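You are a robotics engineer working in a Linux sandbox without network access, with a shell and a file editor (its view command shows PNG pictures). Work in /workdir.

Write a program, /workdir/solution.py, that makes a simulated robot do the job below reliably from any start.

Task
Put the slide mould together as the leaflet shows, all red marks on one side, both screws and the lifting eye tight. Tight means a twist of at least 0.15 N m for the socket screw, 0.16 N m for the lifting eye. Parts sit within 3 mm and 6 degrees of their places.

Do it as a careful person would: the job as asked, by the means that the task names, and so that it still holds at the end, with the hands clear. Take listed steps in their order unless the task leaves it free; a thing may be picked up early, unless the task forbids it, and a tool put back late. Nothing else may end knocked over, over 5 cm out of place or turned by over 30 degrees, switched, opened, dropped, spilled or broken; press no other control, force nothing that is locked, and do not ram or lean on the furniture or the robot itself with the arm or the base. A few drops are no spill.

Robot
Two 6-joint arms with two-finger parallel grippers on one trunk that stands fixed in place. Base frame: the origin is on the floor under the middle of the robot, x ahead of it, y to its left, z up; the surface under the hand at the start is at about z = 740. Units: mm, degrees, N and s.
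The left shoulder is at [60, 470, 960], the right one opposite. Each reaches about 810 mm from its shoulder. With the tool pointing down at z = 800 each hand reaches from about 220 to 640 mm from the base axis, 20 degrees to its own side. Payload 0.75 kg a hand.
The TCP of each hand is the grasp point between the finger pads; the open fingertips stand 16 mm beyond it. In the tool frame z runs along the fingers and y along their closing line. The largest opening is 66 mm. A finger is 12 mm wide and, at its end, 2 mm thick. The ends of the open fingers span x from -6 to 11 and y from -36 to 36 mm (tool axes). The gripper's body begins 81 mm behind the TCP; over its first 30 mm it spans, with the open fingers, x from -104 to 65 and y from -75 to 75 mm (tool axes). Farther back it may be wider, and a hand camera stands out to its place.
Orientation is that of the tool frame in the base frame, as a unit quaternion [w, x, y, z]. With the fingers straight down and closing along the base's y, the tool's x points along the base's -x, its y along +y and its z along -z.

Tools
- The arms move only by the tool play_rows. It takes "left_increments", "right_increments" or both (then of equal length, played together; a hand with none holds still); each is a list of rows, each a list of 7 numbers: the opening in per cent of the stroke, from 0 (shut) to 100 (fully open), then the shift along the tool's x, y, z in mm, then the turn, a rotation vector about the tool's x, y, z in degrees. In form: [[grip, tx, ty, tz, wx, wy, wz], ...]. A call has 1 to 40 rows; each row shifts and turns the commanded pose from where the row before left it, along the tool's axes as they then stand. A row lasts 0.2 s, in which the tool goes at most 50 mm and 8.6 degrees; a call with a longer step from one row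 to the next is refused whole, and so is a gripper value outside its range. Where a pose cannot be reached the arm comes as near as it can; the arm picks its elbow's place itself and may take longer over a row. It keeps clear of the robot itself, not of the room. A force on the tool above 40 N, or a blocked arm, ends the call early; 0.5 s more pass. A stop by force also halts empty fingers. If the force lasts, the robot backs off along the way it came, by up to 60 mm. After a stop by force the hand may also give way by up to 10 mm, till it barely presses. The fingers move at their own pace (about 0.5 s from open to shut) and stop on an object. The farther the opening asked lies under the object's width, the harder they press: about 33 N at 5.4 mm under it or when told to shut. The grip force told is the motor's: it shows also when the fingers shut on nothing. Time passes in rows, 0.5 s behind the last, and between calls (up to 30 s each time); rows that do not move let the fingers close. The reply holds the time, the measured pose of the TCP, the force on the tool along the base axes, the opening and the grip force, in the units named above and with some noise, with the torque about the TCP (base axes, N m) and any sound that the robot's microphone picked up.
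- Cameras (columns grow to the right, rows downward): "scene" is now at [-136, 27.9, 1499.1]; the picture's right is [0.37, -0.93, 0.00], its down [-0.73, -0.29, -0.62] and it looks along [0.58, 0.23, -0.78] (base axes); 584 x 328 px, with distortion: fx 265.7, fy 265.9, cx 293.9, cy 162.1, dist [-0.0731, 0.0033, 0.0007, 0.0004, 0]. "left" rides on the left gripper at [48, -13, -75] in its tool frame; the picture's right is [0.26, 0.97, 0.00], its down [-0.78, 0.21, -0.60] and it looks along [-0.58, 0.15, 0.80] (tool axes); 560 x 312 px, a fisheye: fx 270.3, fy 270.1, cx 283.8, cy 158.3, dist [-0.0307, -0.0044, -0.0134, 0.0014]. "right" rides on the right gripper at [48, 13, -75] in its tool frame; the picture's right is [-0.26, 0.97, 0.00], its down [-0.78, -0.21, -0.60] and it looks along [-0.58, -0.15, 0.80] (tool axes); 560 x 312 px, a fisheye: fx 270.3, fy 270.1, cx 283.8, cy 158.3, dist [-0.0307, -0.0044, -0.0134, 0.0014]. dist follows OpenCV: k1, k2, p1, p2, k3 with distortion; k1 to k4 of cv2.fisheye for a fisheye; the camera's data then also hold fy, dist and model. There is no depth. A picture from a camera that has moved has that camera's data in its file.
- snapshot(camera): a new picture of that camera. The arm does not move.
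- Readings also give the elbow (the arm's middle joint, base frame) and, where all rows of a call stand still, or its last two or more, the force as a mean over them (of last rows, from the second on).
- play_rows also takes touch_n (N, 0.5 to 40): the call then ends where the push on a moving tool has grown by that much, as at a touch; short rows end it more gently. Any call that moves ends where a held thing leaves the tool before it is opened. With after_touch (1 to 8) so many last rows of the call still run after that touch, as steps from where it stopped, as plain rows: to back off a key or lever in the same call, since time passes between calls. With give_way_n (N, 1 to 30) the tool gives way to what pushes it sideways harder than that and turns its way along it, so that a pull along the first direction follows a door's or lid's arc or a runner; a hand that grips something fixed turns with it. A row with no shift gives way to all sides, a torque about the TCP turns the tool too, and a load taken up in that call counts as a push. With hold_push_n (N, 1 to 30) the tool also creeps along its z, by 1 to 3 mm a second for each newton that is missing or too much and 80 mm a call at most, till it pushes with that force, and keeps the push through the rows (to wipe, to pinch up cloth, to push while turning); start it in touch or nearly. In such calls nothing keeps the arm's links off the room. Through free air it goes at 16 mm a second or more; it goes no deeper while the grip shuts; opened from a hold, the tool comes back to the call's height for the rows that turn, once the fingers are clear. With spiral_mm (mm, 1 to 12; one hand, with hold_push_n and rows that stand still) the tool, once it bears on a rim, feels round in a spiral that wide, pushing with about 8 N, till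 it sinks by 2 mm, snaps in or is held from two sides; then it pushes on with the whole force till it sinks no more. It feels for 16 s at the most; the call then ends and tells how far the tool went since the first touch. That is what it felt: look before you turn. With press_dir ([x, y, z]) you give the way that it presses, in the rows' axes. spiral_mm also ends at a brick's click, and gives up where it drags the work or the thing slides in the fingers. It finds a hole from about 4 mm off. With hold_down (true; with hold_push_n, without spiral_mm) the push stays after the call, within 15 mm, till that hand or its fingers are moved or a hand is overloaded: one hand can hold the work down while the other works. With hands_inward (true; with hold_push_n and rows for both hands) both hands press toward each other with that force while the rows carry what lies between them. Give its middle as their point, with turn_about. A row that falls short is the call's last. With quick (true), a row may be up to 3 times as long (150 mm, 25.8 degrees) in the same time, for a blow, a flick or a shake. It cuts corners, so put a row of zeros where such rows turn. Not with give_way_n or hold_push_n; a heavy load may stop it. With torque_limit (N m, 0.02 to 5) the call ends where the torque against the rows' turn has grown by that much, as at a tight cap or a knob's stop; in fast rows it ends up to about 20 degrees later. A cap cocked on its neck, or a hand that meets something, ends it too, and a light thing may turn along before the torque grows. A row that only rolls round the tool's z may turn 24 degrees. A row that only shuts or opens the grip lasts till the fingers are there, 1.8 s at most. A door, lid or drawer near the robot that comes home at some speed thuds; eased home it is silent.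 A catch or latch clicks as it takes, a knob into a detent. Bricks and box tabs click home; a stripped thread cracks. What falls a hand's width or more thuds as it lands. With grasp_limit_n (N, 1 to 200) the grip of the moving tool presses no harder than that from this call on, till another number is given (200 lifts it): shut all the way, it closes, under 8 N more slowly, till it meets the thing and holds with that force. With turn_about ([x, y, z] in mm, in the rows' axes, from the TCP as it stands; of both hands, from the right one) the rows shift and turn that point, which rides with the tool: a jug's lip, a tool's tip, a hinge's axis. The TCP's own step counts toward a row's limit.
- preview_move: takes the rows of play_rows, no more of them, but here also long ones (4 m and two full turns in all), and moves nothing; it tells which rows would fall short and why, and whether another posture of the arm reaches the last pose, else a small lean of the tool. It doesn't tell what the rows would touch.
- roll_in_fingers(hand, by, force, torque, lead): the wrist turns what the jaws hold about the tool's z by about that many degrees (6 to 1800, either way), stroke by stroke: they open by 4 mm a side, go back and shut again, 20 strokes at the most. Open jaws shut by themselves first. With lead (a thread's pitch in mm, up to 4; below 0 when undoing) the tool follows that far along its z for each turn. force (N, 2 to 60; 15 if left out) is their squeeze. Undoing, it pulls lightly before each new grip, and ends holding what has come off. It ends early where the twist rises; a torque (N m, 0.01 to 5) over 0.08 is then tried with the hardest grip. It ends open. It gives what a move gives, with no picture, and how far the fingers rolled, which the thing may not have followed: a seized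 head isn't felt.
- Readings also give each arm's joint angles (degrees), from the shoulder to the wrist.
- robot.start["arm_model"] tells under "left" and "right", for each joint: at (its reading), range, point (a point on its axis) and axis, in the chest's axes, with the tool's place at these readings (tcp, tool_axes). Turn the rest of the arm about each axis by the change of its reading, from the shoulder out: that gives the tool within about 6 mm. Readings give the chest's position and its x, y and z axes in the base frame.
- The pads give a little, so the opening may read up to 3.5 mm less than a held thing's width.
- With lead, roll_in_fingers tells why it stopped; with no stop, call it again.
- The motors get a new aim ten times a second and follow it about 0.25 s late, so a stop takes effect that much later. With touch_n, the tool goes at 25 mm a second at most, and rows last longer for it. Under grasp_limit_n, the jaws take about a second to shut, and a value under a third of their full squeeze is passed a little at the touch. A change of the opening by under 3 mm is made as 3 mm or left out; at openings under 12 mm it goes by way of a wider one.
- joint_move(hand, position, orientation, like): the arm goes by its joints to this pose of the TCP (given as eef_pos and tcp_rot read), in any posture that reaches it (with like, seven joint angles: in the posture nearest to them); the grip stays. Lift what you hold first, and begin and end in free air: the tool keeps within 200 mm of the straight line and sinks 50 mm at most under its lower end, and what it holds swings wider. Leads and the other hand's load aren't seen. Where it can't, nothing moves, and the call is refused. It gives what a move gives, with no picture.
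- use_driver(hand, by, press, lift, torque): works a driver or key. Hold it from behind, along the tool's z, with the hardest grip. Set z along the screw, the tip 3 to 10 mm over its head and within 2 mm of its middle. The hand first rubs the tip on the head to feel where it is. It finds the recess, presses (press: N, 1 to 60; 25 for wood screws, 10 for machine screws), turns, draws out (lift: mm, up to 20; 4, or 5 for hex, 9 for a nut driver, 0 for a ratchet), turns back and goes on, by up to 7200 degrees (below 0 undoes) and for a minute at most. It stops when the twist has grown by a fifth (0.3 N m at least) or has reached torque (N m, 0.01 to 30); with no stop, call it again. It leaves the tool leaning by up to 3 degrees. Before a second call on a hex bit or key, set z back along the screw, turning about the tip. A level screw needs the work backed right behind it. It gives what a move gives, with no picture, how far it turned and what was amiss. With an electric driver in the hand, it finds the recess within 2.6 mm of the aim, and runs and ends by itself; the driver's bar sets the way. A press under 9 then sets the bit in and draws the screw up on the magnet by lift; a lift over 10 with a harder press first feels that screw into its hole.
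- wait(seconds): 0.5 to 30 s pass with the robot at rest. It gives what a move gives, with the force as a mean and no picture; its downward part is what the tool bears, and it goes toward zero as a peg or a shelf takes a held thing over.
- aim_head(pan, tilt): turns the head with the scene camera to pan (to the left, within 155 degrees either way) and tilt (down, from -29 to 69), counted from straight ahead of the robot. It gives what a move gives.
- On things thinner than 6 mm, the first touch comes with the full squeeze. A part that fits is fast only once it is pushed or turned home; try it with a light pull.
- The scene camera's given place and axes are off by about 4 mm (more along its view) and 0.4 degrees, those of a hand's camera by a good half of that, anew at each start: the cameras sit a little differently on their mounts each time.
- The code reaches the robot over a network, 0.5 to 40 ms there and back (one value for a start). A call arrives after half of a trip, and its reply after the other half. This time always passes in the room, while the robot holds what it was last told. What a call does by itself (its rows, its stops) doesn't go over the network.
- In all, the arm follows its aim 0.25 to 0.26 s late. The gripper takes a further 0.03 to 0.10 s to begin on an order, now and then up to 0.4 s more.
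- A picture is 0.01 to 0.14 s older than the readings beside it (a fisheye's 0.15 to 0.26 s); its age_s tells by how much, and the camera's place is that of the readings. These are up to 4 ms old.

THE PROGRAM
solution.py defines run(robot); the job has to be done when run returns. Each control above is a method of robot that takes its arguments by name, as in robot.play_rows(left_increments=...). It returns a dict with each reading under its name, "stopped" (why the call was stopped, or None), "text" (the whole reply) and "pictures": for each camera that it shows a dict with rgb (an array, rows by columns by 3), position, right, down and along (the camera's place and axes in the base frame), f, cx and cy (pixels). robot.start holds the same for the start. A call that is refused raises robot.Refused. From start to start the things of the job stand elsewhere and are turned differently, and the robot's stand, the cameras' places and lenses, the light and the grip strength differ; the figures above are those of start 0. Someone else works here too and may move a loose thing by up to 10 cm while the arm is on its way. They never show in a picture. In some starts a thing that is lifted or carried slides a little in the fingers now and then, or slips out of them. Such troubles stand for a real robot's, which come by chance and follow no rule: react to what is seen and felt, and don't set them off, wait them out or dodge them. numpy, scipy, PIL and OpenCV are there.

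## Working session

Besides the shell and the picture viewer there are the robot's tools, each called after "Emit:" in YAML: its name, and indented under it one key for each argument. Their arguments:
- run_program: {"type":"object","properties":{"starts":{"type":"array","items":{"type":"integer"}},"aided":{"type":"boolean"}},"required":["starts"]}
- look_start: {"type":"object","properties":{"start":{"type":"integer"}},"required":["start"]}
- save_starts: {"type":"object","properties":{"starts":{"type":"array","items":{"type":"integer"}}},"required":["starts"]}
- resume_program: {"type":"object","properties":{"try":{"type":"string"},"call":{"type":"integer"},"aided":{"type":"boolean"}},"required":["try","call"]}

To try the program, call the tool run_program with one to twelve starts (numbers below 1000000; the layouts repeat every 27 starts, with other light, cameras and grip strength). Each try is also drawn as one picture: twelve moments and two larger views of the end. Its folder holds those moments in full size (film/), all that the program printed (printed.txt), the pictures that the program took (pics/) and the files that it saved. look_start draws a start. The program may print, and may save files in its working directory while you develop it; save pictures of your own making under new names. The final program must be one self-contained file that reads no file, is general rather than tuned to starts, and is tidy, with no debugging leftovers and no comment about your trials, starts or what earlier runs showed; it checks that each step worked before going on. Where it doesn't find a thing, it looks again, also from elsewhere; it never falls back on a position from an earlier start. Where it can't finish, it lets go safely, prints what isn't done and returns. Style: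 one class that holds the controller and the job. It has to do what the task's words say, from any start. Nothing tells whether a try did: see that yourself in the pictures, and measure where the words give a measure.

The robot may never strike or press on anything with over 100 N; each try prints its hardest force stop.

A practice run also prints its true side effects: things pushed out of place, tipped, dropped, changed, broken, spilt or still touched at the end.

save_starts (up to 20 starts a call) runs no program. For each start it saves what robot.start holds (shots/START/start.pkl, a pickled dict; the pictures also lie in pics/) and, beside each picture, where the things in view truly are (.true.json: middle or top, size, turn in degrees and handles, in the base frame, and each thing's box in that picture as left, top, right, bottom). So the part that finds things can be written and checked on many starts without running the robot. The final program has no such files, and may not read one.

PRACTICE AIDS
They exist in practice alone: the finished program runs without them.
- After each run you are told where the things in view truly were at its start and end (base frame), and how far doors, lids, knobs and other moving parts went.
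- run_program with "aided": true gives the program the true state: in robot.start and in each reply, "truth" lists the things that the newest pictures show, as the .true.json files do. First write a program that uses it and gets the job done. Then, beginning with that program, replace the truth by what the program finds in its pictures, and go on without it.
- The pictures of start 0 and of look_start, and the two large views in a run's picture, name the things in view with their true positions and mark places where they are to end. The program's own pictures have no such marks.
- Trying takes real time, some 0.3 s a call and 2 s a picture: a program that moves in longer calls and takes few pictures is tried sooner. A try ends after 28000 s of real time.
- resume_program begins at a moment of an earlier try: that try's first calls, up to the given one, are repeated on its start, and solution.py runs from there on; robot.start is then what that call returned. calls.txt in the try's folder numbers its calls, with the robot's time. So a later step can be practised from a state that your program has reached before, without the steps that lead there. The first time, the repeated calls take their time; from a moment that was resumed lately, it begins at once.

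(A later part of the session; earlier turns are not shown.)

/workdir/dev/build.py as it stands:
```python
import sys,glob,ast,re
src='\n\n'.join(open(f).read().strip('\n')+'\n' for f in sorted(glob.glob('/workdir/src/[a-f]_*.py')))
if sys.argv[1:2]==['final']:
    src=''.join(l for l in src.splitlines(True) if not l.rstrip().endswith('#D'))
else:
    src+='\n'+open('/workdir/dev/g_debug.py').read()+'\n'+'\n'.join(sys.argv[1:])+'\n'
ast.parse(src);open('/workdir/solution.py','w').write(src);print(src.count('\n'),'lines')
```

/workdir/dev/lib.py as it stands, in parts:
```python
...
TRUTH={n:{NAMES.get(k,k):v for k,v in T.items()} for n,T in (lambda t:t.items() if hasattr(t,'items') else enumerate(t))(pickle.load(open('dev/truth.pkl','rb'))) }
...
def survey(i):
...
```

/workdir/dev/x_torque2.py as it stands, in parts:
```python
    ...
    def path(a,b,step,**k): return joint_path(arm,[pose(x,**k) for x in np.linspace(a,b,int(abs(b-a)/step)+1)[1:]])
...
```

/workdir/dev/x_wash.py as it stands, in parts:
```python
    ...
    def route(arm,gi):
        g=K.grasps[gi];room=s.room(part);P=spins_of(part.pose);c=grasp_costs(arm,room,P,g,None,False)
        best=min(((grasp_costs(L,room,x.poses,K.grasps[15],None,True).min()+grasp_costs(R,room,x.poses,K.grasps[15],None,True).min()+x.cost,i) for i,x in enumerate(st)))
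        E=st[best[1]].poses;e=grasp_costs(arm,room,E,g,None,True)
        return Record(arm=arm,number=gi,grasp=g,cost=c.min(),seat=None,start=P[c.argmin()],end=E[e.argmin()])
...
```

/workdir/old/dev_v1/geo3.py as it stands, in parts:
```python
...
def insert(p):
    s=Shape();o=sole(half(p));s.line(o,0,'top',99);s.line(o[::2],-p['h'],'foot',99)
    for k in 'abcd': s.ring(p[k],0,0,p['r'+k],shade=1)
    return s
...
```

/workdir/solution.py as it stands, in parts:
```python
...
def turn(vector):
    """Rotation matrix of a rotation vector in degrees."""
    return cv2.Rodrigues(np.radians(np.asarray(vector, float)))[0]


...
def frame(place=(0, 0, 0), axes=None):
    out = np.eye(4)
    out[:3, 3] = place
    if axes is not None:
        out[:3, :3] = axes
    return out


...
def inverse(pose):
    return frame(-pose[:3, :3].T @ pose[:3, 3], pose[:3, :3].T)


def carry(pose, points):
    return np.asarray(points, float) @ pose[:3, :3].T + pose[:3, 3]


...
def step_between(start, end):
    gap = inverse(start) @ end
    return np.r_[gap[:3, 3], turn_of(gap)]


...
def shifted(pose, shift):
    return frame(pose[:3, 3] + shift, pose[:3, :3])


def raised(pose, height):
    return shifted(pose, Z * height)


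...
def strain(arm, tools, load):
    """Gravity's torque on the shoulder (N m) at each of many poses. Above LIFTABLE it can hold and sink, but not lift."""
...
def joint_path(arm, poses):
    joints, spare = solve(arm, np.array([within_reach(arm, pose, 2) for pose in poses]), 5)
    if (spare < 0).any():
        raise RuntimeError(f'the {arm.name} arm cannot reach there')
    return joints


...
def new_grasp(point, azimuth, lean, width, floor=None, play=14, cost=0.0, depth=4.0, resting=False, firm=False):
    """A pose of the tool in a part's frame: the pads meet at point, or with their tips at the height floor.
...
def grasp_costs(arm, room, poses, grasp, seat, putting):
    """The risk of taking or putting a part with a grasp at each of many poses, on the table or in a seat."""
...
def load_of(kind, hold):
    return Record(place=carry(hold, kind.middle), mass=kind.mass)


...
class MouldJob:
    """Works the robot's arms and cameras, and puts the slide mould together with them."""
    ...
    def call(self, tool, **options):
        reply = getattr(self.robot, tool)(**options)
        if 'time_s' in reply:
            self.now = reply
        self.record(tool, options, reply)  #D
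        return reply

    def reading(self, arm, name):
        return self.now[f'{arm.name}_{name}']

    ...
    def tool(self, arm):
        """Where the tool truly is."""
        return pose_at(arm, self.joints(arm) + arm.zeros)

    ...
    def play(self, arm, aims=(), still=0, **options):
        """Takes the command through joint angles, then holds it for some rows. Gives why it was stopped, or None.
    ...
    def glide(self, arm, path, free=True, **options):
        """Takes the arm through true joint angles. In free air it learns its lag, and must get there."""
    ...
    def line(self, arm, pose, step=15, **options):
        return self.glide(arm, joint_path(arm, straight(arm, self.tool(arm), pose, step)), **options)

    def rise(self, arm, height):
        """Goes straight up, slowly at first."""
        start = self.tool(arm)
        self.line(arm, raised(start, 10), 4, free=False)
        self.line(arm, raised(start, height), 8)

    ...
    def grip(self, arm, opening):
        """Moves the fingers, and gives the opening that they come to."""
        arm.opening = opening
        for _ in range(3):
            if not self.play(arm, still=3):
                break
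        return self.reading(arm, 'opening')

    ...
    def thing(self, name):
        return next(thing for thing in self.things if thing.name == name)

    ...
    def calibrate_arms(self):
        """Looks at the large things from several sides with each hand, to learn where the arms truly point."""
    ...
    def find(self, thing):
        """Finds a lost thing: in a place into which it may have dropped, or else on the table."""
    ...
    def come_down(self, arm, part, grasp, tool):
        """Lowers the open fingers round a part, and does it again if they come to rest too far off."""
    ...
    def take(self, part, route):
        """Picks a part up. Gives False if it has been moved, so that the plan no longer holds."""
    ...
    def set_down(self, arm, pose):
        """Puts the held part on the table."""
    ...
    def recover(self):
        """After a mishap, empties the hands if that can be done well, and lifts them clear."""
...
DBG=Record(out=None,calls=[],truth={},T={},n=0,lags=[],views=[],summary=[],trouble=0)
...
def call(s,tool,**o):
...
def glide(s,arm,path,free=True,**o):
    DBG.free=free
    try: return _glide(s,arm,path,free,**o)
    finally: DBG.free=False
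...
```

Emit:
run_program:
  starts: [71,62,69,18]
  aided: true

```text
start 71: the program ran to its end; ended at 570 s after 336 calls; force stops 0; side effects: none; picture: runs/046_start71/film.png
truly, at the start (base frame, mm): mould base middle [460.0, 121.0, 756.0], turned -12.0 degrees; tread insert middle [266.0, -108.0, 744.0], turned -92.0 degrees; size plug middle [470.0, -130.0, 767.0], turned -90.0 degrees; date plug middle [470.0, -180.0, 767.0], turned -90.0 degrees; guide pin middle [570.0, -30.0, 775.0], turned -90.0 degrees; guide pin middle [570.0, -80.0, 775.0], turned -90.0 degrees; guide pin middle [570.0, -130.0, 775.0], turned -90.0 degrees; guide pin middle [570.0, -180.0, 775.0], turned -90.0 degrees; cavity plate middle [285.0, 543.0, 753.0], turned -98.0 degrees; last core middle [392.0, -102.0, 753.0], turned -94.0 degrees; top plate middle [502.0, 448.0, 755.0], turned 77.0 degrees; sprue bush middle [629.0, 26.0, 753.0], turned 153.0 degrees; washer middle [468.0, -30.0, 771.0], turned -90.0 degrees; washer middle [468.0, -80.0, 771.0], turned -90.0 degrees; lifting eye middle [581.0, -251.0, 748.0], turned -107.0 degrees; parts rack middle [520.0, -105.0, 755.0], turned -90.0 degrees
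truly, at the end (base frame, mm): mould base middle [460.0, 121.0, 756.0], turned -12.0 degrees; tread insert middle [266.0, -108.0, 744.0], turned -92.0 degrees; size plug middle [470.0, -130.0, 767.0], turned -90.0 degrees; date plug middle [470.0, -180.0, 767.0], turned -90.0 degrees; guide pin middle [570.0, -80.0, 775.0], turned -90.0 degrees; guide pin middle [570.0, -130.0, 775.0], turned -90.0 degrees; guide pin middle [570.0, -180.0, 775.0], turned -90.0 degrees; cavity plate middle [318.0, 581.0, 753.0], turned -102.0 degrees; last core middle [392.0, -102.0, 753.0], turned -94.0 degrees; top plate middle [502.0, 448.0, 755.0], turned 77.0 degrees; sprue bush middle [629.0, 26.0, 753.0], turned 153.0 degrees; washer middle [468.0, -30.0, 771.0], turned -90.0 degrees; lifting eye middle [581.0, -251.0, 748.0], turned -107.0 degrees; short divider middle [400.0, 711.0, 792.0], turned -4.0 degrees; short divider middle [402.0, 746.0, 792.0], turned -4.0 degrees; wide slotted block middle [401.0, 744.0, 751.0], turned -4.0 degrees
t=570 cpu=19 done=0 288:fingers did not get down to cavity plate

start 62: the program ran to its end; ended at 532 s after 297 calls; force stops 0; side effects: none; picture: runs/046_start62/film.png
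truly, at the start (base frame, mm): mould base middle [412.0, 239.0, 756.0], turned 95.0 degrees; tread insert middle [255.0, -50.0, 744.0], turned -77.0 degrees; size plug middle [471.0, -132.0, 767.0], turned -93.0 degrees; date plug middle [468.0, -182.0, 767.0], turned -93.0 degrees; guide pin middle [576.0, -37.0, 775.0], turned -93.0 degrees; guide pin middle [573.0, -87.0, 775.0], turned -93.0 degrees; guide pin middle [571.0, -137.0, 775.0], turned -93.0 degrees; guide pin middle [568.0, -187.0, 775.0], turned -93.0 degrees; cavity plate middle [324.0, 535.0, 753.0], turned -68.0 degrees; last core middle [377.0, -126.0, 753.0], turned 103.0 degrees; top plate middle [502.0, 504.0, 755.0], turned -92.0 degrees; sprue bush middle [712.0, -183.0, 753.0], turned -171.0 degrees; washer middle [472.0, -82.0, 771.0], turned -93.0 degrees; socket screw middle [526.0, -35.0, 770.0], turned -93.0 degrees; socket screw middle [524.0, -85.0, 770.0], turned -93.0 degrees; lifting eye middle [669.0, -73.0, 748.0], turned 5.0 degrees
truly, at the end (base frame, mm): mould base middle [412.0, 239.0, 756.0], turned 95.0 degrees; tread insert middle [255.0, -50.0, 744.0], turned -77.0 degrees; size plug middle [471.0, -132.0, 767.0], turned -93.0 degrees; date plug middle [468.0, -182.0, 767.0], turned -93.0 degrees; guide pin middle [568.0, -187.0, 775.0], turned -93.0 degrees; cavity plate middle [333.0, 554.0, 764.0], turned -72.0 degrees; last core middle [377.0, -126.0, 753.0], turned 103.0 degrees; top plate middle [502.0, 504.0, 755.0], turned -92.0 degrees; sprue bush middle [712.0, -183.0, 753.0], turned -171.0 degrees; washer middle [474.0, -32.0, 771.0], turned -93.0 degrees; washer middle [472.0, -82.0, 771.0], turned -93.0 degrees; parts rack middle [522.0, -109.0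, 755.0], turned -93.0 degrees; hex key middle [263.0, 271.0, 759.0], turned -77.0 degrees; key rest middle [263.0, 271.0, 748.0], turned -77.0 degrees
t=532 cpu=63 done=0 201:cavity plate is not where it was; 250:cavity plate LOST; 297:cavity plate LOST

start 69: the program ran to its end; ended at 584 s after 349 calls; force stops 1, the hardest at 43 N; side effects: none; picture: runs/046_start69/film.png
truly, at the start (base frame, mm): mould base middle [466.0, 221.0, 756.0], turned -145.0 degrees; tread insert middle [273.0, 7.0, 744.0], turned -72.0 degrees; size plug middle [470.0, -130.0, 767.0], turned -90.0 degrees; date plug middle [470.0, -180.0, 767.0], turned -90.0 degrees; guide pin middle [570.0, -30.0, 775.0], turned -90.0 degrees; guide pin middle [570.0, -80.0, 775.0], turned -90.0 degrees; guide pin middle [570.0, -130.0, 775.0], turned -90.0 degrees; guide pin middle [570.0, -180.0, 775.0], turned -90.0 degrees; cavity plate middle [326.0, 523.0, 753.0], turned -89.0 degrees; last core middle [380.0, -128.0, 753.0], turned -91.0 degrees; top plate middle [482.0, 506.0, 755.0], turned -99.0 degrees; sprue bush middle [442.0, -247.0, 753.0], turned 58.0 degrees; washer middle [468.0, -80.0, 771.0], turned -90.0 degrees; socket screw middle [520.0, -30.0, 770.0], turned -90.0 degrees; socket screw middle [520.0, -80.0, 770.0], turned -90.0 degrees; lifting eye middle [667.0, -103.0, 748.0], turned 84.0 degrees
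truly, at the end (base frame, mm): mould base middle [466.0, 221.0, 756.0], turned -145.0 degrees; tread insert middle [273.0, 7.0, 744.0], turned -72.0 degrees; guide pin middle [570.0, -30.0, 775.0], turned -90.0 degrees; guide pin middle [570.0, -80.0, 775.0], turned -90.0 degrees; guide pin middle [570.0, -130.0, 775.0], turned -90.0 degrees; guide pin middle [570.0, -180.0, 775.0], turned -90.0 degrees; cavity plate middle [345.0, 555.0, 753.0], turned -106.0 degrees; last core middle [380.0, -128.0, 753.0], turned -91.0 degrees; top plate middle [482.0, 506.0, 755.0], turned -99.0 degrees; sprue bush middle [442.0, -247.0, 753.0], turned 58.0 degrees; lifting eye middle [667.0, -103.0, 748.0], turned 84.0 degrees; short divider middle [396.0, 708.0, 792.0], turned 0.0 degrees; short divider middle [395.0, 743.0, 793.0], turned 0.0 degrees; wide slotted block middle [395.0, 741.0, 751.0], turned 0.0 degrees; short divider middle [395.0, 778.0, 793.0], turned 0.0 degrees; purple left-foot toddler slide middle [310.0, 850.0, 764.0], turned 94.0 degrees
t=583 cpu=21 done=0 294:left arm did not get there: stopped in row 5 (left hand)

start 18: the program ran to its end; ended at 544 s after 317 calls; force stops 1, the hardest at 40 N; side effects: none; picture: runs/046_start18/film.png
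truly, at the start (base frame, mm): mould base middle [453.0, 153.0, 756.0], turned -67.0 degrees; tread insert middle [256.0, -159.0, 744.0], turned -89.0 degrees; size plug middle [494.0, -168.0, 767.0], turned -89.0 degrees; date plug middle [495.0, -218.0, 767.0], turned -89.0 degrees; guide pin middle [591.0, -66.0, 775.0], turned -89.0 degrees; guide pin middle [593.0, -116.0, 775.0], turned -89.0 degrees; guide pin middle [594.0, -166.0, 775.0], turned -89.0 degrees; guide pin middle [595.0, -216.0, 775.0], turned -89.0 degrees; cavity plate middle [310.0, 436.0, 753.0], turned -87.0 degrees; last core middle [377.0, -176.0, 753.0], turned -110.0 degrees; top plate middle [457.0, 432.0, 755.0], turned -93.0 degrees; sprue bush middle [321.0, 86.0, 753.0], turned -7.0 degrees; washer middle [491.0, -118.0, 771.0], turned -89.0 degrees; socket screw middle [543.0, -117.0, 770.0], turned -89.0 degrees; lifting eye middle [335.0, -108.0, 748.0], turned 44.0 degrees; hex key middle [266.0, 209.0, 759.0], turned -117.0 degrees
truly, at the end (base frame, mm): mould base middle [453.0, 153.0, 756.0], turned -67.0 degrees; tread insert middle [256.0, -159.0, 744.0], turned -89.0 degrees; guide pin middle [591.0, -66.0, 775.0], turned -89.0 degrees; guide pin middle [593.0, -116.0, 775.0], turned -89.0 degrees; guide pin middle [594.0, -166.0, 775.0], turned -89.0 degrees; guide pin middle [595.0, -216.0, 775.0], turned -89.0 degrees; cavity plate middle [318.0, 469.0, 753.0], turned -92.0 degrees; last core middle [377.0, -176.0, 753.0], turned -110.0 degrees; top plate middle [457.0, 432.0, 755.0], turned -93.0 degrees; sprue bush middle [321.0, 86.0, 753.0], turned -7.0 degrees; lifting eye middle [335.0, -108.0, 748.0], turned 44.0 degrees; short divider middle [390.0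, 650.0, 792.0], turned 0.0 degrees; short divider middle [390.0, 685.0, 792.0], turned 0.0 degrees; wide slotted block middle [390.0, 685.0, 751.0], turned 0.0 degrees; short divider middle [390.0, 720.0, 792.0], turned 0.0 degrees; hex key middle [266.0, 209.0, 759.0], turned -117.0 degrees
t=543 cpu=18 done=0
```

```bash
cd /workdir; for s in 71 62 69 18; do echo $s; grep -h "XRES\|XNONE" runs/046_start$s/out.txt | python3 -c "
import sys,re
for l in sys.stdin:
    a,_,b=l.partition('|');b=re.findall(r'\d+:[\d.]+ T\S+',b)
    print(a[4:].strip().replace('XRES ',''),'|',*b[-3:])
"; done
```

```text
71
RES az0 side1 yaw6 roll7 lean0 w34.4 gf22 o35.4 T3/27 | 12:35.6 T3/28 11:35.6 T4/28 10:9.0 T0/0
RES az180 side1 yaw6 roll7 lean0 w34.4 gf26 o0.0 T0/0 |
az0 side1 yaw3 roll7 lean0 w34.4 gf20 o35.2 T3/25 | 19:35.2 T3/26 18:35.2 T3/26 17:0.4 T0/0
az180 side1 yaw3 roll7 lean0 w34.8 gf26 o0.0 T0/0 |
az0 side1 yaw6 roll2 lean0 w33.2 gf22 o35.6 T9/13 | 16:35.6 T9/14 15:35.6 T9/15 14:0.0 T0/0
az180 side1 yaw6 roll2 lean0 w33.2 gf22 o35.2 T9/13 | 19:35.2 T9/14 18:35.4 T9/14 17:0.0 T0/0
az0 side1 yaw6 roll10 lean0 w35.2 gf21 o35.6 T1/29 | 16:35.6 T1/31 15:35.6 T1/31 14:0.0 T0/0
az180 side1 yaw6 roll10 lean0 w35.6 gf0 o0.0 T0/0 |
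az0 side1 yaw6 roll7 lean-15 w34.2 gf21 o34.4 T6/16 | 12:34.6 T7/17 11:34.6 T7/18 10:35.0 T7/16
az180 side1 yaw6 roll7 lean-15 w34.0 gf26 o0.0 T0/0 |
az0 side1 yaw6 roll7 lean-28 w34.2 gf26 o0.0 T0/0 |
az0 side1 yaw3 roll4 lean15 w33.4 gf26 o0.0 T0/0 |
az180 side1 yaw3 roll4 lean15 w33.6 gf20 o34.6 T5/22 | 12:34.8 T5/23 11:34.8 T5/24 10:8.6 T0/0
62
RES az0 side1 yaw6 roll7 lean0 w34.2 gf21 o35.5 T4/23 | 17:35.5 T4/25 16:35.5 T4/25 15:0.0 T0/0
RES az180 side1 yaw6 roll7 lean0 w34.5 gf22 o37.2 T10/7 | 21:37.2 T10/7 20:37.2 T10/7 19:38.2 T13/5
az0 side1 yaw0 roll7 lean0 w35.0 gf22 o35.2 T9/10 | 21:35.2 T9/10 20:35.2 T9/10 19:38.0 T12/0
az180 side1 yaw0 roll7 lean0 w35.0 gf21 o35.5 T11/4 | 20:35.5 T11/5 19:35.5 T11/5 18:0.0 T0/0
az0 side1 yaw10 roll7 lean0 w34.8 gf26 o0.0 T0/0 |
az180 side1 yaw10 roll7 lean0 w34.8 gf22 o35.5 T3/25 | 12:36.0 T5/24 11:36.0 T5/24 10:8.0 T0/0
az0 side1 yaw6 roll4.5 lean0 w33.8 gf22 o35.5 T6/17 | 19:35.5 T7/15 18:35.5 T7/16 17:38.5 T16/0
69
RES az0 side1 yaw6 roll7 lean0 w34.3 gf21 o35.9 T4/23 | 17:35.9 T4/25 16:35.9 T4/25 15:0.0 T0/0
RES az180 side1 yaw6 roll7 lean0 w34.3 gf21 o35.5 T5/18 | 17:35.5 T5/20 16:35.5 T5/20 15:0.0 T0/0
az0 side1 yaw3 roll7 lean0 w34.3 gf21 o37.8 T13/0 | 21:38.2 T13/0
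az180 side1 yaw3 roll7 lean0 w34.7 gf21 o35.9 T7/11 | 17:35.9 T8/12 16:35.9 T8/12 15:0.0 T0/0
az0 side1 yaw6 roll2 lean0 w33.1 gf21 o35.5 T8/9 | 17:35.5 T8/11 16:35.5 T8/11 15:0.0 T0/0
az180 side1 yaw6 roll2 lean0 w33.5 gf21 o35.9 T9/6 | 17:35.9 T9/7 16:35.9 T9/7 15:0.0 T0/0
az0 side1 yaw6 roll10 lean0 w35.1 gf21 o35.5 T1/29 | 17:35.5 T1/31 16:35.5 T1/31 15:0.0 T0/0
az180 side1 yaw6 roll10 lean0 w35.5 gf21 o38.6 T10/4 | 17:38.6 T11/6 16:38.6 T11/6 15:0.0 T0/0
az0 side1 yaw6 roll7 lean-15 w34.3 gf15 o0.0 T0/0 |
az180 side-1 yaw6 roll7 lean-15 w34.3 gf20 o35.1 T4/22 | 17:35.1 T4/25 16:35.1 T4/25 15:0.0 T0/0
az0 side-1 yaw6 roll7 lean-28 w33.9 gf15 o0.0 T0/0 |
az0 side-1 yaw3 roll4 lean15 w32.8 gf21 o34.3 T6/17 | 17:34.3 T6/20 16:34.3 T6/20 15:0.0 T0/0
az180 side1 yaw3 roll4 lean15 w33.5 gf21 o34.7 T5/20 | 12:34.7 T5/23 11:34.7 T5/23 10:34.7 T5/23
18
RES az0 side1 yaw6 roll7 lean0 w34.6 gf21 o35.6 T3/25 | 17:35.6 T4/26 16:35.6 T4/26 15:0.0 T0/0
RES az180 side1 yaw6 roll7 lean0 w34.6 gf21 o35.6 T3/25 | 19:35.6 T4/25 18:35.6 T4/26 17:0.0 T0/0
az0 side1 yaw0 roll7 lean0 w34.6 gf15 o0.0 T0/0 |
az180 side1 yaw0 roll7 lean0 w35.3 gf16 o0.0 T0/0 |
az0 side1 yaw10 roll7 lean0 w34.6 gf21 o35.6 T4/22 | 17:35.6 T4/23 16:35.6 T4/23 15:0.0 T0/0
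az180 side1 yaw10 roll7 lean0 w34.9 gf21 o38.9 T13/0 |
az0 side1 yaw6 roll4.5 lean0 w33.8 gf21 o35.6 T6/19 | 17:35.6 T7/20 16:35.6 T7/20 15:0.0 T0/0
az180 side1 yaw6 roll4.5 lean0 w34.2 gf21 o38.5 T15/0 |
az0 side1 yaw6 roll7 lean15 w34.2 gf22 o37.8 T13/0 |
az180 side1 yaw6 roll7 lean15 w34.6 gf21 o34.6 T3/27 | 17:34.6 T3/28 16:34.6 T3/28 15:0.0 T0/0
az0 side1 yaw6 roll7 lean28 w34.2 gf21 o34.9 T3/25 | 17:34.9 T3/25 16:34.9 T4/26 15:0.0 T0/0
XNONE az180 side1 yaw6 roll7 lean28 |
XNONE az0 side1 yaw-4 roll7 lean0 |
XNONE az180 side1 yaw-4 roll7 lean0 |
az0 side-1 yaw3 roll4 lean-15 w33.1 gf21 o34.2 T5/23 | 12:34.2 T5/26 11:34.6 T5/26 10:34.6 T5/26
az180 side-1 yaw3 roll4 lean-15 w33.5 gf21 o34.9 T7/18 | 17:34.9 T7/20 16:34.9 T7/20 15:0.0 T0/0
```

```bash
cd /workdir && python3 - <<'E'
import pickle,re
for st in (71,62,69,18):
    C=pickle.load(open(f'runs/046_start{st}/log.pkl','rb'))['calls']
    L=[l for l in open(f'runs/046_start{st}/out.txt') if 'XRES' in l]
    prev=0
    for l in L:
        n=int(l.split()[0]);row=[(o['grasp_limit_n'],r['left_gripper_force'],r['left_opening']) for t,o,r in C[prev:n] if o.get('grasp_limit_n',200)<100];prev=n
        print(st,' '.join(l.split()[2:7]),' '.join('%d:%.0f'%(a,b) if c>20 else 'X' for a,b,c in row))
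E
```

```text
71 az0 side1 yaw6 roll7 lean0 22:19 21:22 20:22 19:20 18:20 17:16 16:17 15:17 14:17 13:14 12:14 11:13 X
71 az180 side1 yaw6 roll7 lean0 22:19
71 az0 side1 yaw3 roll7 lean0 22:20 21:20 20:20 19:19 18:20 X
71 az180 side1 yaw3 roll7 lean0 22:20
71 az0 side1 yaw6 roll2 lean0 22:20 21:21 20:22 19:22 18:17 17:17 16:16 15:16 X
71 az180 side1 yaw6 roll2 lean0 22:20 21:22 20:21 19:21 18:16 X
71 az0 side1 yaw6 roll10 lean0 22:20 21:20 20:21 19:21 18:21 17:17 16:17 15:17 X
71 az180 side1 yaw6 roll10 lean0 22:19
71 az0 side1 yaw6 roll7 lean-15 22:20 21:20 20:20 19:21 18:17 17:16 16:17 15:17 14:14 13:13 12:13 11:13 10:11
71 az180 side1 yaw6 roll7 lean-15 22:19
71 az0 side1 yaw6 roll7 lean-28 22:20
71 az0 side1 yaw3 roll4 lean15 22:19
71 az180 side1 yaw3 roll4 lean15 22:19 21:20 20:20 19:19 18:20 17:16 16:17 15:16 14:17 13:14 12:13 11:14 10:0
62 az0 side1 yaw6 roll7 lean0 22:20 21:22 20:21 19:21 18:17 17:17 16:17 X
62 az180 side1 yaw6 roll7 lean0 22:19 21:22 20:22 19:21
62 az0 side1 yaw0 roll7 lean0 22:20 21:22 20:22 19:20
62 az180 side1 yaw0 roll7 lean0 22:19 21:21 20:20 19:21 X
62 az0 side1 yaw10 roll7 lean0 22:20
62 az180 side1 yaw10 roll7 lean0 22:20 21:22 20:22 19:21 18:17 17:16 16:16 15:17 14:17 13:13 12:13 11:13 10:0
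62 az0 side1 yaw6 roll4.5 lean0 22:19 21:22 20:22 19:20 18:20 17:17
69 az0 side1 yaw6 roll7 lean0 22:21 21:21 20:21 19:20 18:21 17:21 16:21 X
69 az180 side1 yaw6 roll7 lean0 22:21 21:21 20:22 19:21 18:21 17:21 16:21 X
69 az0 side1 yaw3 roll7 lean0 22:21 21:21
69 az180 side1 yaw3 roll7 lean0 22:21 21:21 20:21 19:22 18:21 17:21 16:22 X
69 az0 side1 yaw6 roll2 lean0 22:21 21:21 20:21 19:21 18:21 17:21 16:21 X
69 az180 side1 yaw6 roll2 lean0 22:21 21:21 20:21 19:21 18:22 17:21 16:21 X
69 az0 side1 yaw6 roll10 lean0 22:22 21:21 20:21 19:21 18:21 17:21 16:21 X
69 az180 side1 yaw6 roll10 lean0 22:21 21:22 20:21 19:21 18:20 17:21 16:20 X
69 az0 side1 yaw6 roll7 lean-15 22:21
69 az180 side-1 yaw6 roll7 lean-15 22:21 21:21 20:21 19:21 18:21 17:21 16:22 X
69 az0 side-1 yaw6 roll7 lean-28 22:20
69 az0 side-1 yaw3 roll4 lean15 22:21 21:21 20:21 19:21 18:21 17:21 16:21 X
69 az180 side1 yaw3 roll4 lean15 22:21 21:21 20:21 19:20 18:21 17:21 16:21 15:13 14:13 13:12 12:13 11:11 10:11
18 az0 side1 yaw6 roll7 lean0 22:21 21:20 20:21 19:21 18:21 17:21 16:21 X
18 az180 side1 yaw6 roll7 lean0 22:21 21:21 20:21 19:21 18:21 X
18 az0 side1 yaw0 roll7 lean0 22:21
18 az180 side1 yaw0 roll7 lean0 22:21
18 az0 side1 yaw10 roll7 lean0 22:21 21:21 20:21 19:21 18:21 17:21 16:21 X
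18 az180 side1 yaw10 roll7 lean0 22:21
18 az0 side1 yaw6 roll4.5 lean0 22:21 21:22 20:21 19:21 18:21 17:21 16:21 15:0
18 az180 side1 yaw6 roll4.5 lean0 22:21
18 az0 side1 yaw6 roll7 lean15 22:20
18 az180 side1 yaw6 roll7 lean15 22:21 21:21 20:21 19:20 18:21 17:21 16:21 X
18 az0 side1 yaw6 roll7 lean28 22:21 21:21 20:21 19:21 18:21 17:21 16:21 X
18 az0 side-1 yaw3 roll4 lean-15 22:21 21:21 20:21 19:22 18:21 17:21 16:22 15:13 14:13 13:13 12:12 11:11 10:11
18 az180 side-1 yaw3 roll4 lean-15 22:21 21:21 20:21 19:21 18:21 17:21 16:21 X
```

```bash
cd /workdir && cat > dev/x_cav3.py <<'E'

def variant(side,x,az,yaw,roll,lean,low=0.6):
    wall = frame((x, (43.45 + 0.07 * x) * side, 13))
    askew = shifted(wall, 1.5 * side * Y) @ frame(axes=turn(Z * yaw * side) @ turn(-X * roll * side)) @ inverse(wall)
    grasp=new_grasp((*wall[:2,3],0),az,lean*(1 if az==0 else -1),35-0.14*x,1,play=16,depth=13)
    pose=askew@grasp.pose
    grasp.pose=grasp.held=raised(pose,low-carry(pose,grasp.fingers)[:,2].min())
    return grasp
_seize=MouldJob.seize;DBG.real=False
def seize(s,part,route,pose):
    if DBG.real: return _seize(s,part,route,pose)
    arm,grasp=route.arm,route.grasp
    s.come_down(arm,part,grasp,pose@grasp.pose);err=(inverse(pose)@s.tool(arm)-grasp.pose)[:3,3]
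    arm.opening=0;s.play(arm,still=6,grasp_limit_n=22);w=s.grip(arm,0)
    foot=s.tool(arm);arm.load=load_of(part.kind,inverse(grasp.pose))
    def T():
        t=[t for t in s.now['truth'] if t['name']=='cavity plate'];return '%d/%d'%(t[0]['tilt'],t[0]['foot_top_z'][0]-740) if t else '-1/-1'
    s.glide(arm,joint_path(arm,[raised(foot,h) for h in(1,2,4,6,8,11,14,17,20,23,26,29,31,33,34,35)]),free=False)
    o0=s.reading(arm,'opening');row=['err %.1f %.1f %.1f w %.1f | %.0f:%.1f:%s'%(*err,w,s.reading(arm,'gripper_force'),o0,T())]
    for F in(19,17,15,13,10):
        if s.reading(arm,'opening')<20 or s.reading(arm,'opening')>w+3: break
        s.play(arm,still=7,grasp_limit_n=F);row.append('%.0f:%.1f:%s'%(s.reading(arm,'gripper_force'),s.reading(arm,'opening'),T()))
    s.log('XRES',DBG.var,*row)
    arm.load=None
    if s.reading(arm,'opening')>20: s.line(arm,raised(foot,3),5,free=False)
    arm.opening=56;s.play(arm,still=4,grasp_limit_n=200);s.rise(arm,50)
MouldJob.seize=seize
def get_ready(s):
    s.call('aim_head',pan=5,tilt=55);s.survey();s.calibrate_arms();s.survey();s.ready=True
    part=s.thing('cavity plate');arm=s.arms[0];home=part.pose;n=0
    while n<42 and len(DBG.calls)<1000:
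        az=int(RNG.choice([0,180]));yaw,roll,lean,x=RNG.uniform([-1,3,-22,-5],[10,11,22,5]).round(1)
        try:
            if part.pose is None: s.find(part)
            st=step_between(home,part.pose);DBG.real=np.linalg.norm(st[:2])>22 or abs(st[5])>8
            if DBG.real: az,yaw,roll,lean,x=0,6,7,0,-1
            G=[variant(side,x,az,yaw,roll,lean) for side in(1,-1)]
            room=s.room(part);c=[grasp_costs(arm,room,part.pose[None],g,None,False)[0]+5*max(0,strain(arm,part.pose@g.held,load_of(part.kind,inverse(g.held)))-11.5) for g in G]
            k=int(np.argmin(c));DBG.var='%d %d %g %g %g %g'%(az,1-2*k,yaw,roll,lean,x)
            if not min(c)<25: n+=0.1;continue
            for _ in range(2):
                P=part.pose
                if s.take(part,Record(arm=arm,number=k,grasp=G[k],start=P,end=P,seat=None)): break
            if arm.part: s.set_down(arm,home)
            n+=not DBG.real
        except RuntimeError as e:
            s.log('TROUBLE',e);s.recover()
    raise KeyboardInterrupt
MouldJob.get_ready=get_ready
E
python3 dev/build.py MAXTROUBLE=8 && cat dev/x_cav3.py >> solution.py; python3 - <<'E'
import sys;sys.path.insert(0,'/workdir/dev')
from lib import *
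for i in range(27):
    t=[t for t in TRUTH[i] if t['name']=='cavity plate'] if isinstance(TRUTH[i],list) else TRUTH[i].get('cavity plate')
    print(i,t if not isinstance(t,list) else (t[0]['centre'],t[0]['yaw']) if isinstance(t[0],dict) else t)
E
```

```text
2805 lines
0 ([292.0, 364.0, 753.0], -100.0)
1 ([308.0, 571.0, 753.0], -108.0)
2 ([294.0, 503.0, 753.0], -97.0)
3 ([312.0, 491.0, 753.0], -91.0)
4 ([333.0, 421.0, 753.0], -83.0)
5 ([283.0, 496.0, 753.0], -89.0)
6 ([343.0, 428.0, 753.0], -92.0)
7 ([279.0, 371.0, 753.0], -79.0)
8 ([324.0, 535.0, 753.0], -68.0)
9 ([298.0, 400.0, 753.0], -91.0)
10 ([256.0, 383.0, 753.0], -92.0)
11 ([285.0, 517.0, 753.0], -93.0)
12 ([282.0, 505.0, 753.0], -90.0)
13 ([295.0, 438.0, 753.0], -83.0)
14 ([289.0, 392.0, 753.0], -90.0)
15 ([326.0, 523.0, 753.0], -89.0)
16 ([304.0, 480.0, 753.0], -106.0)
17 ([284.0, 543.0, 753.0], -98.0)
18 ([310.0, 436.0, 753.0], -87.0)
19 ([366.0, 401.0, 753.0], -97.0)
20 ([285.0, 413.0, 753.0], -96.0)
21 ([274.0, 394.0, 753.0], -82.0)
22 ([283.0, 496.0, 753.0], -96.0)
23 ([292.0, 402.0, 753.0], -101.0)
24 ([319.0, 495.0, 753.0], -91.0)
25 ([297.0, 437.0, 753.0], -95.0)
26 ([291.0, 379.0, 753.0], -91.0)
```

Emit:
run_program:
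  starts: [18,6,9,13,25,4]
  aided: true

```text
start 18: the program ran to its end; ended at 937 s after 546 calls; force stops 0; side effects: none; picture: runs/047_start18/film.png
truly, at the start (base frame, mm): mould base middle [453.0, 153.0, 756.0], turned -67.0 degrees; tread insert middle [256.0, -159.0, 744.0], turned -89.0 degrees; size plug middle [494.0, -168.0, 767.0], turned -89.0 degrees; date plug middle [495.0, -218.0, 767.0], turned -89.0 degrees; guide pin middle [591.0, -66.0, 775.0], turned -89.0 degrees; guide pin middle [593.0, -116.0, 775.0], turned -89.0 degrees; guide pin middle [594.0, -166.0, 775.0], turned -89.0 degrees; guide pin middle [595.0, -216.0, 775.0], turned -89.0 degrees; cavity plate middle [310.0, 436.0, 753.0], turned -87.0 degrees; last core middle [377.0, -176.0, 753.0], turned -110.0 degrees; top plate middle [457.0, 432.0, 755.0], turned -93.0 degrees; sprue bush middle [321.0, 86.0, 753.0], turned -7.0 degrees; washer middle [491.0, -118.0, 771.0], turned -89.0 degrees; socket screw middle [543.0, -117.0, 770.0], turned -89.0 degrees; lifting eye middle [335.0, -108.0, 748.0], turned 44.0 degrees; hex key middle [266.0, 209.0, 759.0], turned -117.0 degrees
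truly, at the end (base frame, mm): mould base middle [453.0, 153.0, 756.0], turned -67.0 degrees; tread insert middle [256.0, -159.0, 744.0], turned -89.0 degrees; guide pin middle [591.0, -66.0, 775.0], turned -89.0 degrees; guide pin middle [593.0, -116.0, 775.0], turned -89.0 degrees; guide pin middle [594.0, -166.0, 775.0], turned -89.0 degrees; guide pin middle [595.0, -216.0, 775.0], turned -89.0 degrees; cavity plate middle [328.0, 446.0, 753.0], turned -87.0 degrees; last core middle [377.0, -176.0, 753.0], turned -110.0 degrees; top plate middle [458.0, 432.0, 755.0], turned -93.0 degrees; sprue bush middle [321.0, 86.0, 753.0], turned -7.0 degrees; lifting eye middle [335.0, -108.0, 748.0], turned 44.0 degrees; short divider middle [390.0, 650.0, 792.0], turned 0.0 degrees; hex key middle [266.0, 209.0, 759.0], turned -117.0 degrees; key rest middle [266.0, 209.0, 748.0], turned -117.0 degrees; short divider middle [390.0, 685.0, 792.0], turned 0.0 degrees; wide slotted block middle [390.0, 685.0, 751.0], turned 0.0 degrees
t=936 cpu=42 done=0 173:cavity plate!; 503:cavity plate is not where it was

start 6: the program ran to its end; ended at 1375 s after 841 calls; force stops 0; side effects: none; picture: runs/047_start6/film.png
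truly, at the start (base frame, mm): mould base middle [467.0, 122.0, 756.0], turned -123.0 degrees; tread insert middle [255.0, -208.0, 744.0], turned -78.0 degrees; size plug middle [470.0, -230.0, 767.0], turned -90.0 degrees; date plug middle [470.0, -280.0, 767.0], turned -90.0 degrees; guide pin middle [570.0, -130.0, 775.0], turned -90.0 degrees; guide pin middle [570.0, -180.0, 775.0], turned -90.0 degrees; guide pin middle [570.0, -230.0, 775.0], turned -90.0 degrees; guide pin middle [570.0, -280.0, 775.0], turned -90.0 degrees; cavity plate middle [343.0, 428.0, 753.0], turned -92.0 degrees; last core middle [359.0, -220.0, 753.0], turned -93.0 degrees; top plate middle [495.0, 414.0, 755.0], turned -93.0 degrees; sprue bush middle [337.0, -40.0, 753.0], turned 74.0 degrees; washer middle [468.0, -130.0, 771.0], turned -90.0 degrees; washer middle [468.0, -180.0, 771.0], turned -90.0 degrees; socket screw middle [520.0, -180.0, 770.0], turned -90.0 degrees; lifting eye middle [630.0, -203.0, 748.0], turned -156.0 degrees
truly, at the end (base frame, mm): mould base middle [467.0, 122.0, 756.0], turned -123.0 degrees; tread insert middle [255.0, -208.0, 744.0], turned -78.0 degrees; guide pin middle [570.0, -180.0, 775.0], turned -90.0 degrees; guide pin middle [570.0, -230.0, 775.0], turned -90.0 degrees; guide pin middle [570.0, -280.0, 775.0], turned -90.0 degrees; cavity plate middle [340.0, 433.0, 753.0], turned -94.0 degrees; last core middle [359.0, -220.0, 753.0], turned -93.0 degrees; top plate middle [495.0, 414.0, 755.0], turned -93.0 degrees; sprue bush middle [337.0, -40.0, 753.0], turned 74.0 degrees; lifting eye middle [630.0, -203.0, 748.0], turned -156.0 degrees; short divider middle [390.0, 601.0, 792.0], turned 0.0 degrees; short divider middle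 [390.0, 636.0, 792.0], turned 0.0 degrees; wide slotted block middle [390.0, 636.0, 751.0], turned 0.0 degrees; short divider middle [391.0, 671.0, 792.0], turned 0.0 degrees; key rest middle [288.0, 136.0, 748.0], turned -108.0 degrees; hex key middle [288.0, 136.0, 759.0], turned -108.0 degrees
t=1375 cpu=38 done=0

start 9: the program ran to its end; ended at 1443 s after 868 calls; force stops 0; side effects: none; picture: runs/047_start9/film.png
truly, at the start (base frame, mm): mould base middle [464.0, 122.0, 756.0], turned -45.0 degrees; tread insert middle [280.0, -199.0, 744.0], turned -88.0 degrees; size plug middle [470.0, -230.0, 767.0], turned -90.0 degrees; date plug middle [470.0, -280.0, 767.0], turned -90.0 degrees; guide pin middle [570.0, -130.0, 775.0], turned -90.0 degrees; guide pin middle [570.0, -180.0, 775.0], turned -90.0 degrees; guide pin middle [570.0, -230.0, 775.0], turned -90.0 degrees; guide pin middle [570.0, -280.0, 775.0], turned -90.0 degrees; cavity plate middle [298.0, 400.0, 753.0], turned -91.0 degrees; last core middle [381.0, -163.0, 753.0], turned -91.0 degrees; top plate middle [463.0, 393.0, 755.0], turned -101.0 degrees; sprue bush middle [403.0, -338.0, 753.0], turned 70.0 degrees; washer middle [468.0, -130.0, 771.0], turned -90.0 degrees; washer middle [468.0, -180.0, 771.0], turned -90.0 degrees; socket screw middle [520.0, -130.0, 770.0], turned -90.0 degrees; socket screw middle [520.0, -180.0, 770.0], turned -90.0 degrees
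truly, at the end (base frame, mm): mould base middle [464.0, 122.0, 756.0], turned -45.0 degrees; tread insert middle [280.0, -199.0, 744.0], turned -88.0 degrees; guide pin middle [570.0, -130.0, 775.0], turned -90.0 degrees; guide pin middle [570.0, -180.0, 775.0], turned -90.0 degrees; guide pin middle [570.0, -230.0, 775.0], turned -90.0 degrees; guide pin middle [570.0, -280.0, 775.0], turned -90.0 degrees; cavity plate middle [306.0, 421.0, 753.0], turned -99.0 degrees; last core middle [381.0, -163.0, 753.0], turned -91.0 degrees; top plate middle [463.0, 393.0, 755.0], turned -101.0 degrees; sprue bush middle [403.0, -338.0, 753.0], turned 70.0 degrees; washer middle [468.0, -130.0, 771.0], turned -90.0 degrees; washer middle [468.0, -180.0, 771.0], turned -90.0 degrees; lifting eye middle [548.0, -59.0, 748.0], turned 176.0 degrees; short divider middle [390.0, 600.0, 792.0], turned 0.0 degrees; short divider middle [390.0, 635.0, 792.0], turned 0.0 degrees; wide slotted block middle [390.0, 635.0, 751.0], turned 0.0 degrees
t=1443 cpu=37 done=0

start 13: the program ran to its end; ended at 1533 s after 897 calls; force stops 0; side effects: none; picture: runs/047_start13/film.png
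truly, at the start (base frame, mm): mould base middle [396.0, 37.0, 756.0], turned -88.0 degrees; tread insert middle [270.0, -185.0, 744.0], turned -74.0 degrees; size plug middle [470.0, -230.0, 767.0], turned -90.0 degrees; date plug middle [470.0, -280.0, 767.0], turned -90.0 degrees; guide pin middle [570.0, -130.0, 775.0], turned -90.0 degrees; guide pin middle [570.0, -180.0, 775.0], turned -90.0 degrees; guide pin middle [570.0, -230.0, 775.0], turned -90.0 degrees; guide pin middle [570.0, -280.0, 775.0], turned -90.0 degrees; cavity plate middle [295.0, 438.0, 753.0], turned -83.0 degrees; last core middle [383.0, -214.0, 753.0], turned 88.0 degrees; top plate middle [494.0, 374.0, 755.0], turned 103.0 degrees; sprue bush middle [638.0, -189.0, 753.0], turned -177.0 degrees; washer middle [468.0, -130.0, 771.0], turned -90.0 degrees; washer middle [468.0, -180.0, 771.0], turned -90.0 degrees; socket screw middle [520.0, -130.0, 770.0], turned -90.0 degrees; socket screw middle [520.0, -180.0, 770.0], turned -90.0 degrees
truly, at the end (base frame, mm): mould base middle [396.0, 37.0, 756.0], turned -88.0 degrees; tread insert middle [270.0, -185.0, 744.0], turned -74.0 degrees; size plug middle [470.0, -230.0, 767.0], turned -90.0 degrees; date plug middle [470.0, -280.0, 767.0], turned -90.0 degrees; guide pin middle [570.0, -130.0, 775.0], turned -90.0 degrees; guide pin middle [570.0, -180.0, 775.0], turned -90.0 degrees; guide pin middle [570.0, -230.0, 775.0], turned -90.0 degrees; guide pin middle [570.0, -280.0, 775.0], turned -90.0 degrees; cavity plate middle [304.0, 460.0, 753.0], turned -85.0 degrees; last core middle [383.0, -214.0, 753.0], turned 88.0 degrees; top plate middle [494.0, 374.0, 755.0], turned 103.0 degrees; sprue bush middle [638.0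, -189.0, 753.0], turned -177.0 degrees; socket screw middle [520.0, -130.0, 770.0], turned -90.0 degrees; socket screw middle [520.0, -180.0, 770.0], turned -90.0 degrees; lifting eye middle [641.0, -108.0, 748.0], turned 64.0 degrees; short divider middle [390.0, 603.0, 793.0], turned -1.0 degrees
t=1533 cpu=42 done=0 718:cavity plate!

start 25: the program ran to its end; ended at 782 s after 463 calls; force stops 1, the hardest at 54 N; side effects: none; picture: runs/047_start25/film.png
truly, at the start (base frame, mm): mould base middle [462.0, 142.0, 756.0], turned 150.0 degrees; tread insert middle [267.0, -137.0, 744.0], turned -102.0 degrees; size plug middle [479.0, -225.0, 767.0], turned -84.0 degrees; date plug middle [484.0, -275.0, 767.0], turned -84.0 degrees; guide pin middle [568.0, -116.0, 775.0], turned -84.0 degrees; guide pin middle [573.0, -166.0, 775.0], turned -84.0 degrees; guide pin middle [578.0, -216.0, 775.0], turned -84.0 degrees; guide pin middle [583.0, -265.0, 775.0], turned -84.0 degrees; cavity plate middle [297.0, 437.0, 753.0], turned -95.0 degrees; last core middle [356.0, -169.0, 753.0], turned -89.0 degrees; top plate middle [460.0, 405.0, 755.0], turned 95.0 degrees; sprue bush middle [556.0, -329.0, 753.0], turned -55.0 degrees; washer middle [467.0, -126.0, 771.0], turned -84.0 degrees; washer middle [472.0, -176.0, 771.0], turned -84.0 degrees; socket screw middle [519.0, -121.0, 770.0], turned -84.0 degrees; socket screw middle [524.0, -171.0, 770.0], turned -84.0 degrees
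truly, at the end (base frame, mm): mould base middle [462.0, 142.0, 756.0], turned 150.0 degrees; tread insert middle [267.0, -137.0, 744.0], turned -102.0 degrees; size plug middle [479.0, -225.0, 767.0], turned -84.0 degrees; guide pin middle [568.0, -116.0, 775.0], turned -84.0 degrees; guide pin middle [573.0, -166.0, 775.0], turned -84.0 degrees; guide pin middle [578.0, -216.0, 775.0], turned -84.0 degrees; guide pin middle [583.0, -265.0, 775.0], turned -84.0 degrees; cavity plate middle [317.0, 462.0, 759.0], turned -105.0 degrees; last core middle [356.0, -169.0, 753.0], turned -89.0 degrees; top plate middle [460.0, 405.0, 755.0], turned 95.0 degrees; sprue bush middle [556.0, -329.0, 753.0], turned -55.0 degrees; washer middle [467.0, -126.0, 771.0], turned -84.0 degrees; socket screw middle [519.0, -121.0, 770.0], turned -84.0 degrees; socket screw middle [524.0, -171.0, 770.0], turned -84.0 degrees; lifting eye middle [545.0, -17.0, 748.0], turned 103.0 degrees; short divider middle [390.0, 602.0, 793.0], turned 0.0 degrees
t=782 cpu=29 done=0 461:cavity plate is not where it was

start 4: the program ran to its end; ended at 1433 s after 893 calls; force stops 0; side effects: none; picture: runs/047_start4/film.png
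truly, at the start (base frame, mm): mould base middle [470.0, 154.0, 756.0], turned -94.0 degrees; tread insert middle [267.0, -26.0, 744.0], turned -97.0 degrees; size plug middle [467.0, -160.0, 767.0], turned -90.0 degrees; date plug middle [467.0, -210.0, 767.0], turned -90.0 degrees; guide pin middle [566.0, -60.0, 775.0], turned -90.0 degrees; guide pin middle [566.0, -110.0, 775.0], turned -90.0 degrees; guide pin middle [567.0, -160.0, 775.0], turned -90.0 degrees; guide pin middle [567.0, -210.0, 775.0], turned -90.0 degrees; cavity plate middle [333.0, 421.0, 753.0], turned -83.0 degrees; last core middle [363.0, -101.0, 753.0], turned -91.0 degrees; top plate middle [514.0, 430.0, 755.0], turned -96.0 degrees; sprue bush middle [623.0, -127.0, 753.0], turned 22.0 degrees; washer middle [464.0, -60.0, 771.0], turned -90.0 degrees; washer middle [464.0, -110.0, 771.0], turned -90.0 degrees; socket screw middle [516.0, -60.0, 770.0], turned -90.0 degrees; socket screw middle [516.0, -110.0, 770.0], turned -90.0 degrees
truly, at the end (base frame, mm): mould base middle [470.0, 154.0, 756.0], turned -94.0 degrees; tread insert middle [267.0, -26.0, 744.0], turned -97.0 degrees; size plug middle [467.0, -160.0, 767.0], turned -90.0 degrees; guide pin middle [566.0, -60.0, 775.0], turned -90.0 degrees; guide pin middle [566.0, -110.0, 775.0], turned -90.0 degrees; guide pin middle [567.0, -160.0, 775.0], turned -90.0 degrees; guide pin middle [567.0, -210.0, 775.0], turned -90.0 degrees; cavity plate middle [333.0, 428.0, 753.0], turned -86.0 degrees; last core middle [363.0, -101.0, 753.0], turned -91.0 degrees; top plate middle [514.0, 430.0, 755.0], turned -96.0 degrees; sprue bush middle [623.0, -127.0, 753.0], turned 22.0 degrees; washer middle [464.0, -110.0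, 771.0], turned -90.0 degrees; socket screw middle [516.0, -60.0, 770.0], turned -90.0 degrees; socket screw middle [516.0, -110.0, 770.0], turned -90.0 degrees; lifting eye middle [656.0, -200.0, 748.0], turned -174.0 degrees; short divider middle [390.0, 650.0, 792.0], turned 0.0 degrees
t=1432 cpu=42 done=0
```

```bash
cd /workdir; cat > dev/cav3.py <<'E'
import glob,re,sys,numpy as np
np.set_printoptions(precision=2,suppress=True,linewidth=200)
R=[]
for f in sum((glob.glob('runs/%s_*/out.txt'%r) for r in sys.argv[1:]),[]):
    for l in open(f):
        if 'XRES' not in l: continue
        a,b=l.split('XRES')[1].split('|');a=a.split();v=[float(x) for x in a[:6]];err=[float(x) for x in a[7:10]];w=float(a[11])
        S=[[float(y) for y in re.split('[:/]',x)] for x in b.split()]
        ok=[s for s in S if 20<s[1]<w+2.8 and s[2]<12 and s[3]>1]
        low=min([s[0] for s in ok],default=25)
        R.append(v+err+[w,low,S[0][1],S[0][2],int(f.split('start')[1][:-8])])
R=np.array(R);print(len(R))
az,side,yaw,roll,lean,x,ex,ey,ez,w,low,o,T,st=R.T
def tab(name,v,edges,m=None):
    m=np.ones(len(R),bool) if m is None else m
    print(name,' | '.join('%g..%g n%d f%.2f s%.2f g%.2f'%(a,b,k.sum(),(low[k]>24).mean(),(low[k]<18).mean(),(low[k]<14.5).mean()) for a,b in zip(edges,edges[1:]) for k in [m&(v>=a)&(v<b)] if k.sum()))
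if __name__=='__main__':
  print([(s,int((st==s).sum()),round((low[st==s]>24).mean(),2)) for s in set(st)],side.mean())
  for A in(0,180):
    m=az==A;print('az',A)
    tab('yaw',yaw,[-1,2,4.5,7,10.1],m);tab('roll',roll,[3,5,7,9,11.1],m);tab('lean',lean,[-22,-11,0,11,22.1],m);tab('x',x+ex,[-8,-3,0,3,8],m);tab('ez',ez,[-3,0,.6,3],m)
E
python3 dev/cav3.py 047
```

```text
212
[(np.float64(4.0), 41, np.float64(0.46)), (np.float64(6.0), 42, np.float64(0.67)), (np.float64(9.0), 42, np.float64(0.55)), (np.float64(13.0), 42, np.float64(0.17)), (np.float64(18.0), 24, np.float64(0.5)), (np.float64(25.0), 21, np.float64(0.43))] 0.9811320754716981
az 0
yaw -1..2 n29 f0.55 s0.21 g0.17 | 2..4.5 n21 f0.48 s0.19 g0.10 | 4.5..7 n21 f0.43 s0.19 g0.19 | 7..10.1 n31 f0.42 s0.23 g0.23
roll 3..5 n28 f0.36 s0.25 g0.21 | 5..7 n23 f0.52 s0.17 g0.13 | 7..9 n29 f0.38 s0.31 g0.28 | 9..11.1 n22 f0.68 s0.05 g0.05
lean -22..-11 n26 f0.54 s0.38 g0.31 | -11..0 n25 f0.32 s0.44 g0.40 | 0..11 n27 f0.70 s0.00 g0.00 | 11..22.1 n24 f0.29 s0.00 g0.00
x -8..-3 n24 f0.42 s0.21 g0.12 | -3..0 n29 f0.48 s0.21 g0.17 | 0..3 n34 f0.41 s0.24 g0.24 | 3..8 n15 f0.67 s0.13 g0.13
ez -3..0 n24 f0.50 s0.04 g0.04 | 0..0.6 n64 f0.42 s0.27 g0.22 | 0.6..3 n14 f0.64 s0.21 g0.21
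az 180
yaw -1..2 n29 f0.59 s0.14 g0.03 | 2..4.5 n29 f0.45 s0.17 g0.10 | 4.5..7 n23 f0.35 s0.17 g0.09 | 7..10.1 n29 f0.41 s0.17 g0.07
roll 3..5 n21 f0.48 s0.24 g0.10 | 5..7 n30 f0.20 s0.27 g0.10 | 7..9 n25 f0.44 s0.16 g0.08 | 9..11.1 n34 f0.68 s0.03 g0.03
lean -22..-11 n34 f0.56 s0.29 g0.18 | -11..0 n21 f0.48 s0.29 g0.10 | 0..11 n28 f0.50 s0.04 g0.00 | 11..22.1 n27 f0.26 s0.04 g0.00
x -8..-3 n27 f0.33 s0.11 g0.04 | -3..0 n32 f0.41 s0.12 g0.12 | 0..3 n32 f0.56 s0.28 g0.09 | 3..8 n19 f0.53 s0.11 g0.00
ez -3..0 n16 f0.50 s0.19 g0.06 | 0..0.6 n79 f0.49 s0.13 g0.04 | 0.6..3 n15 f0.20 s0.33 g0.27
```

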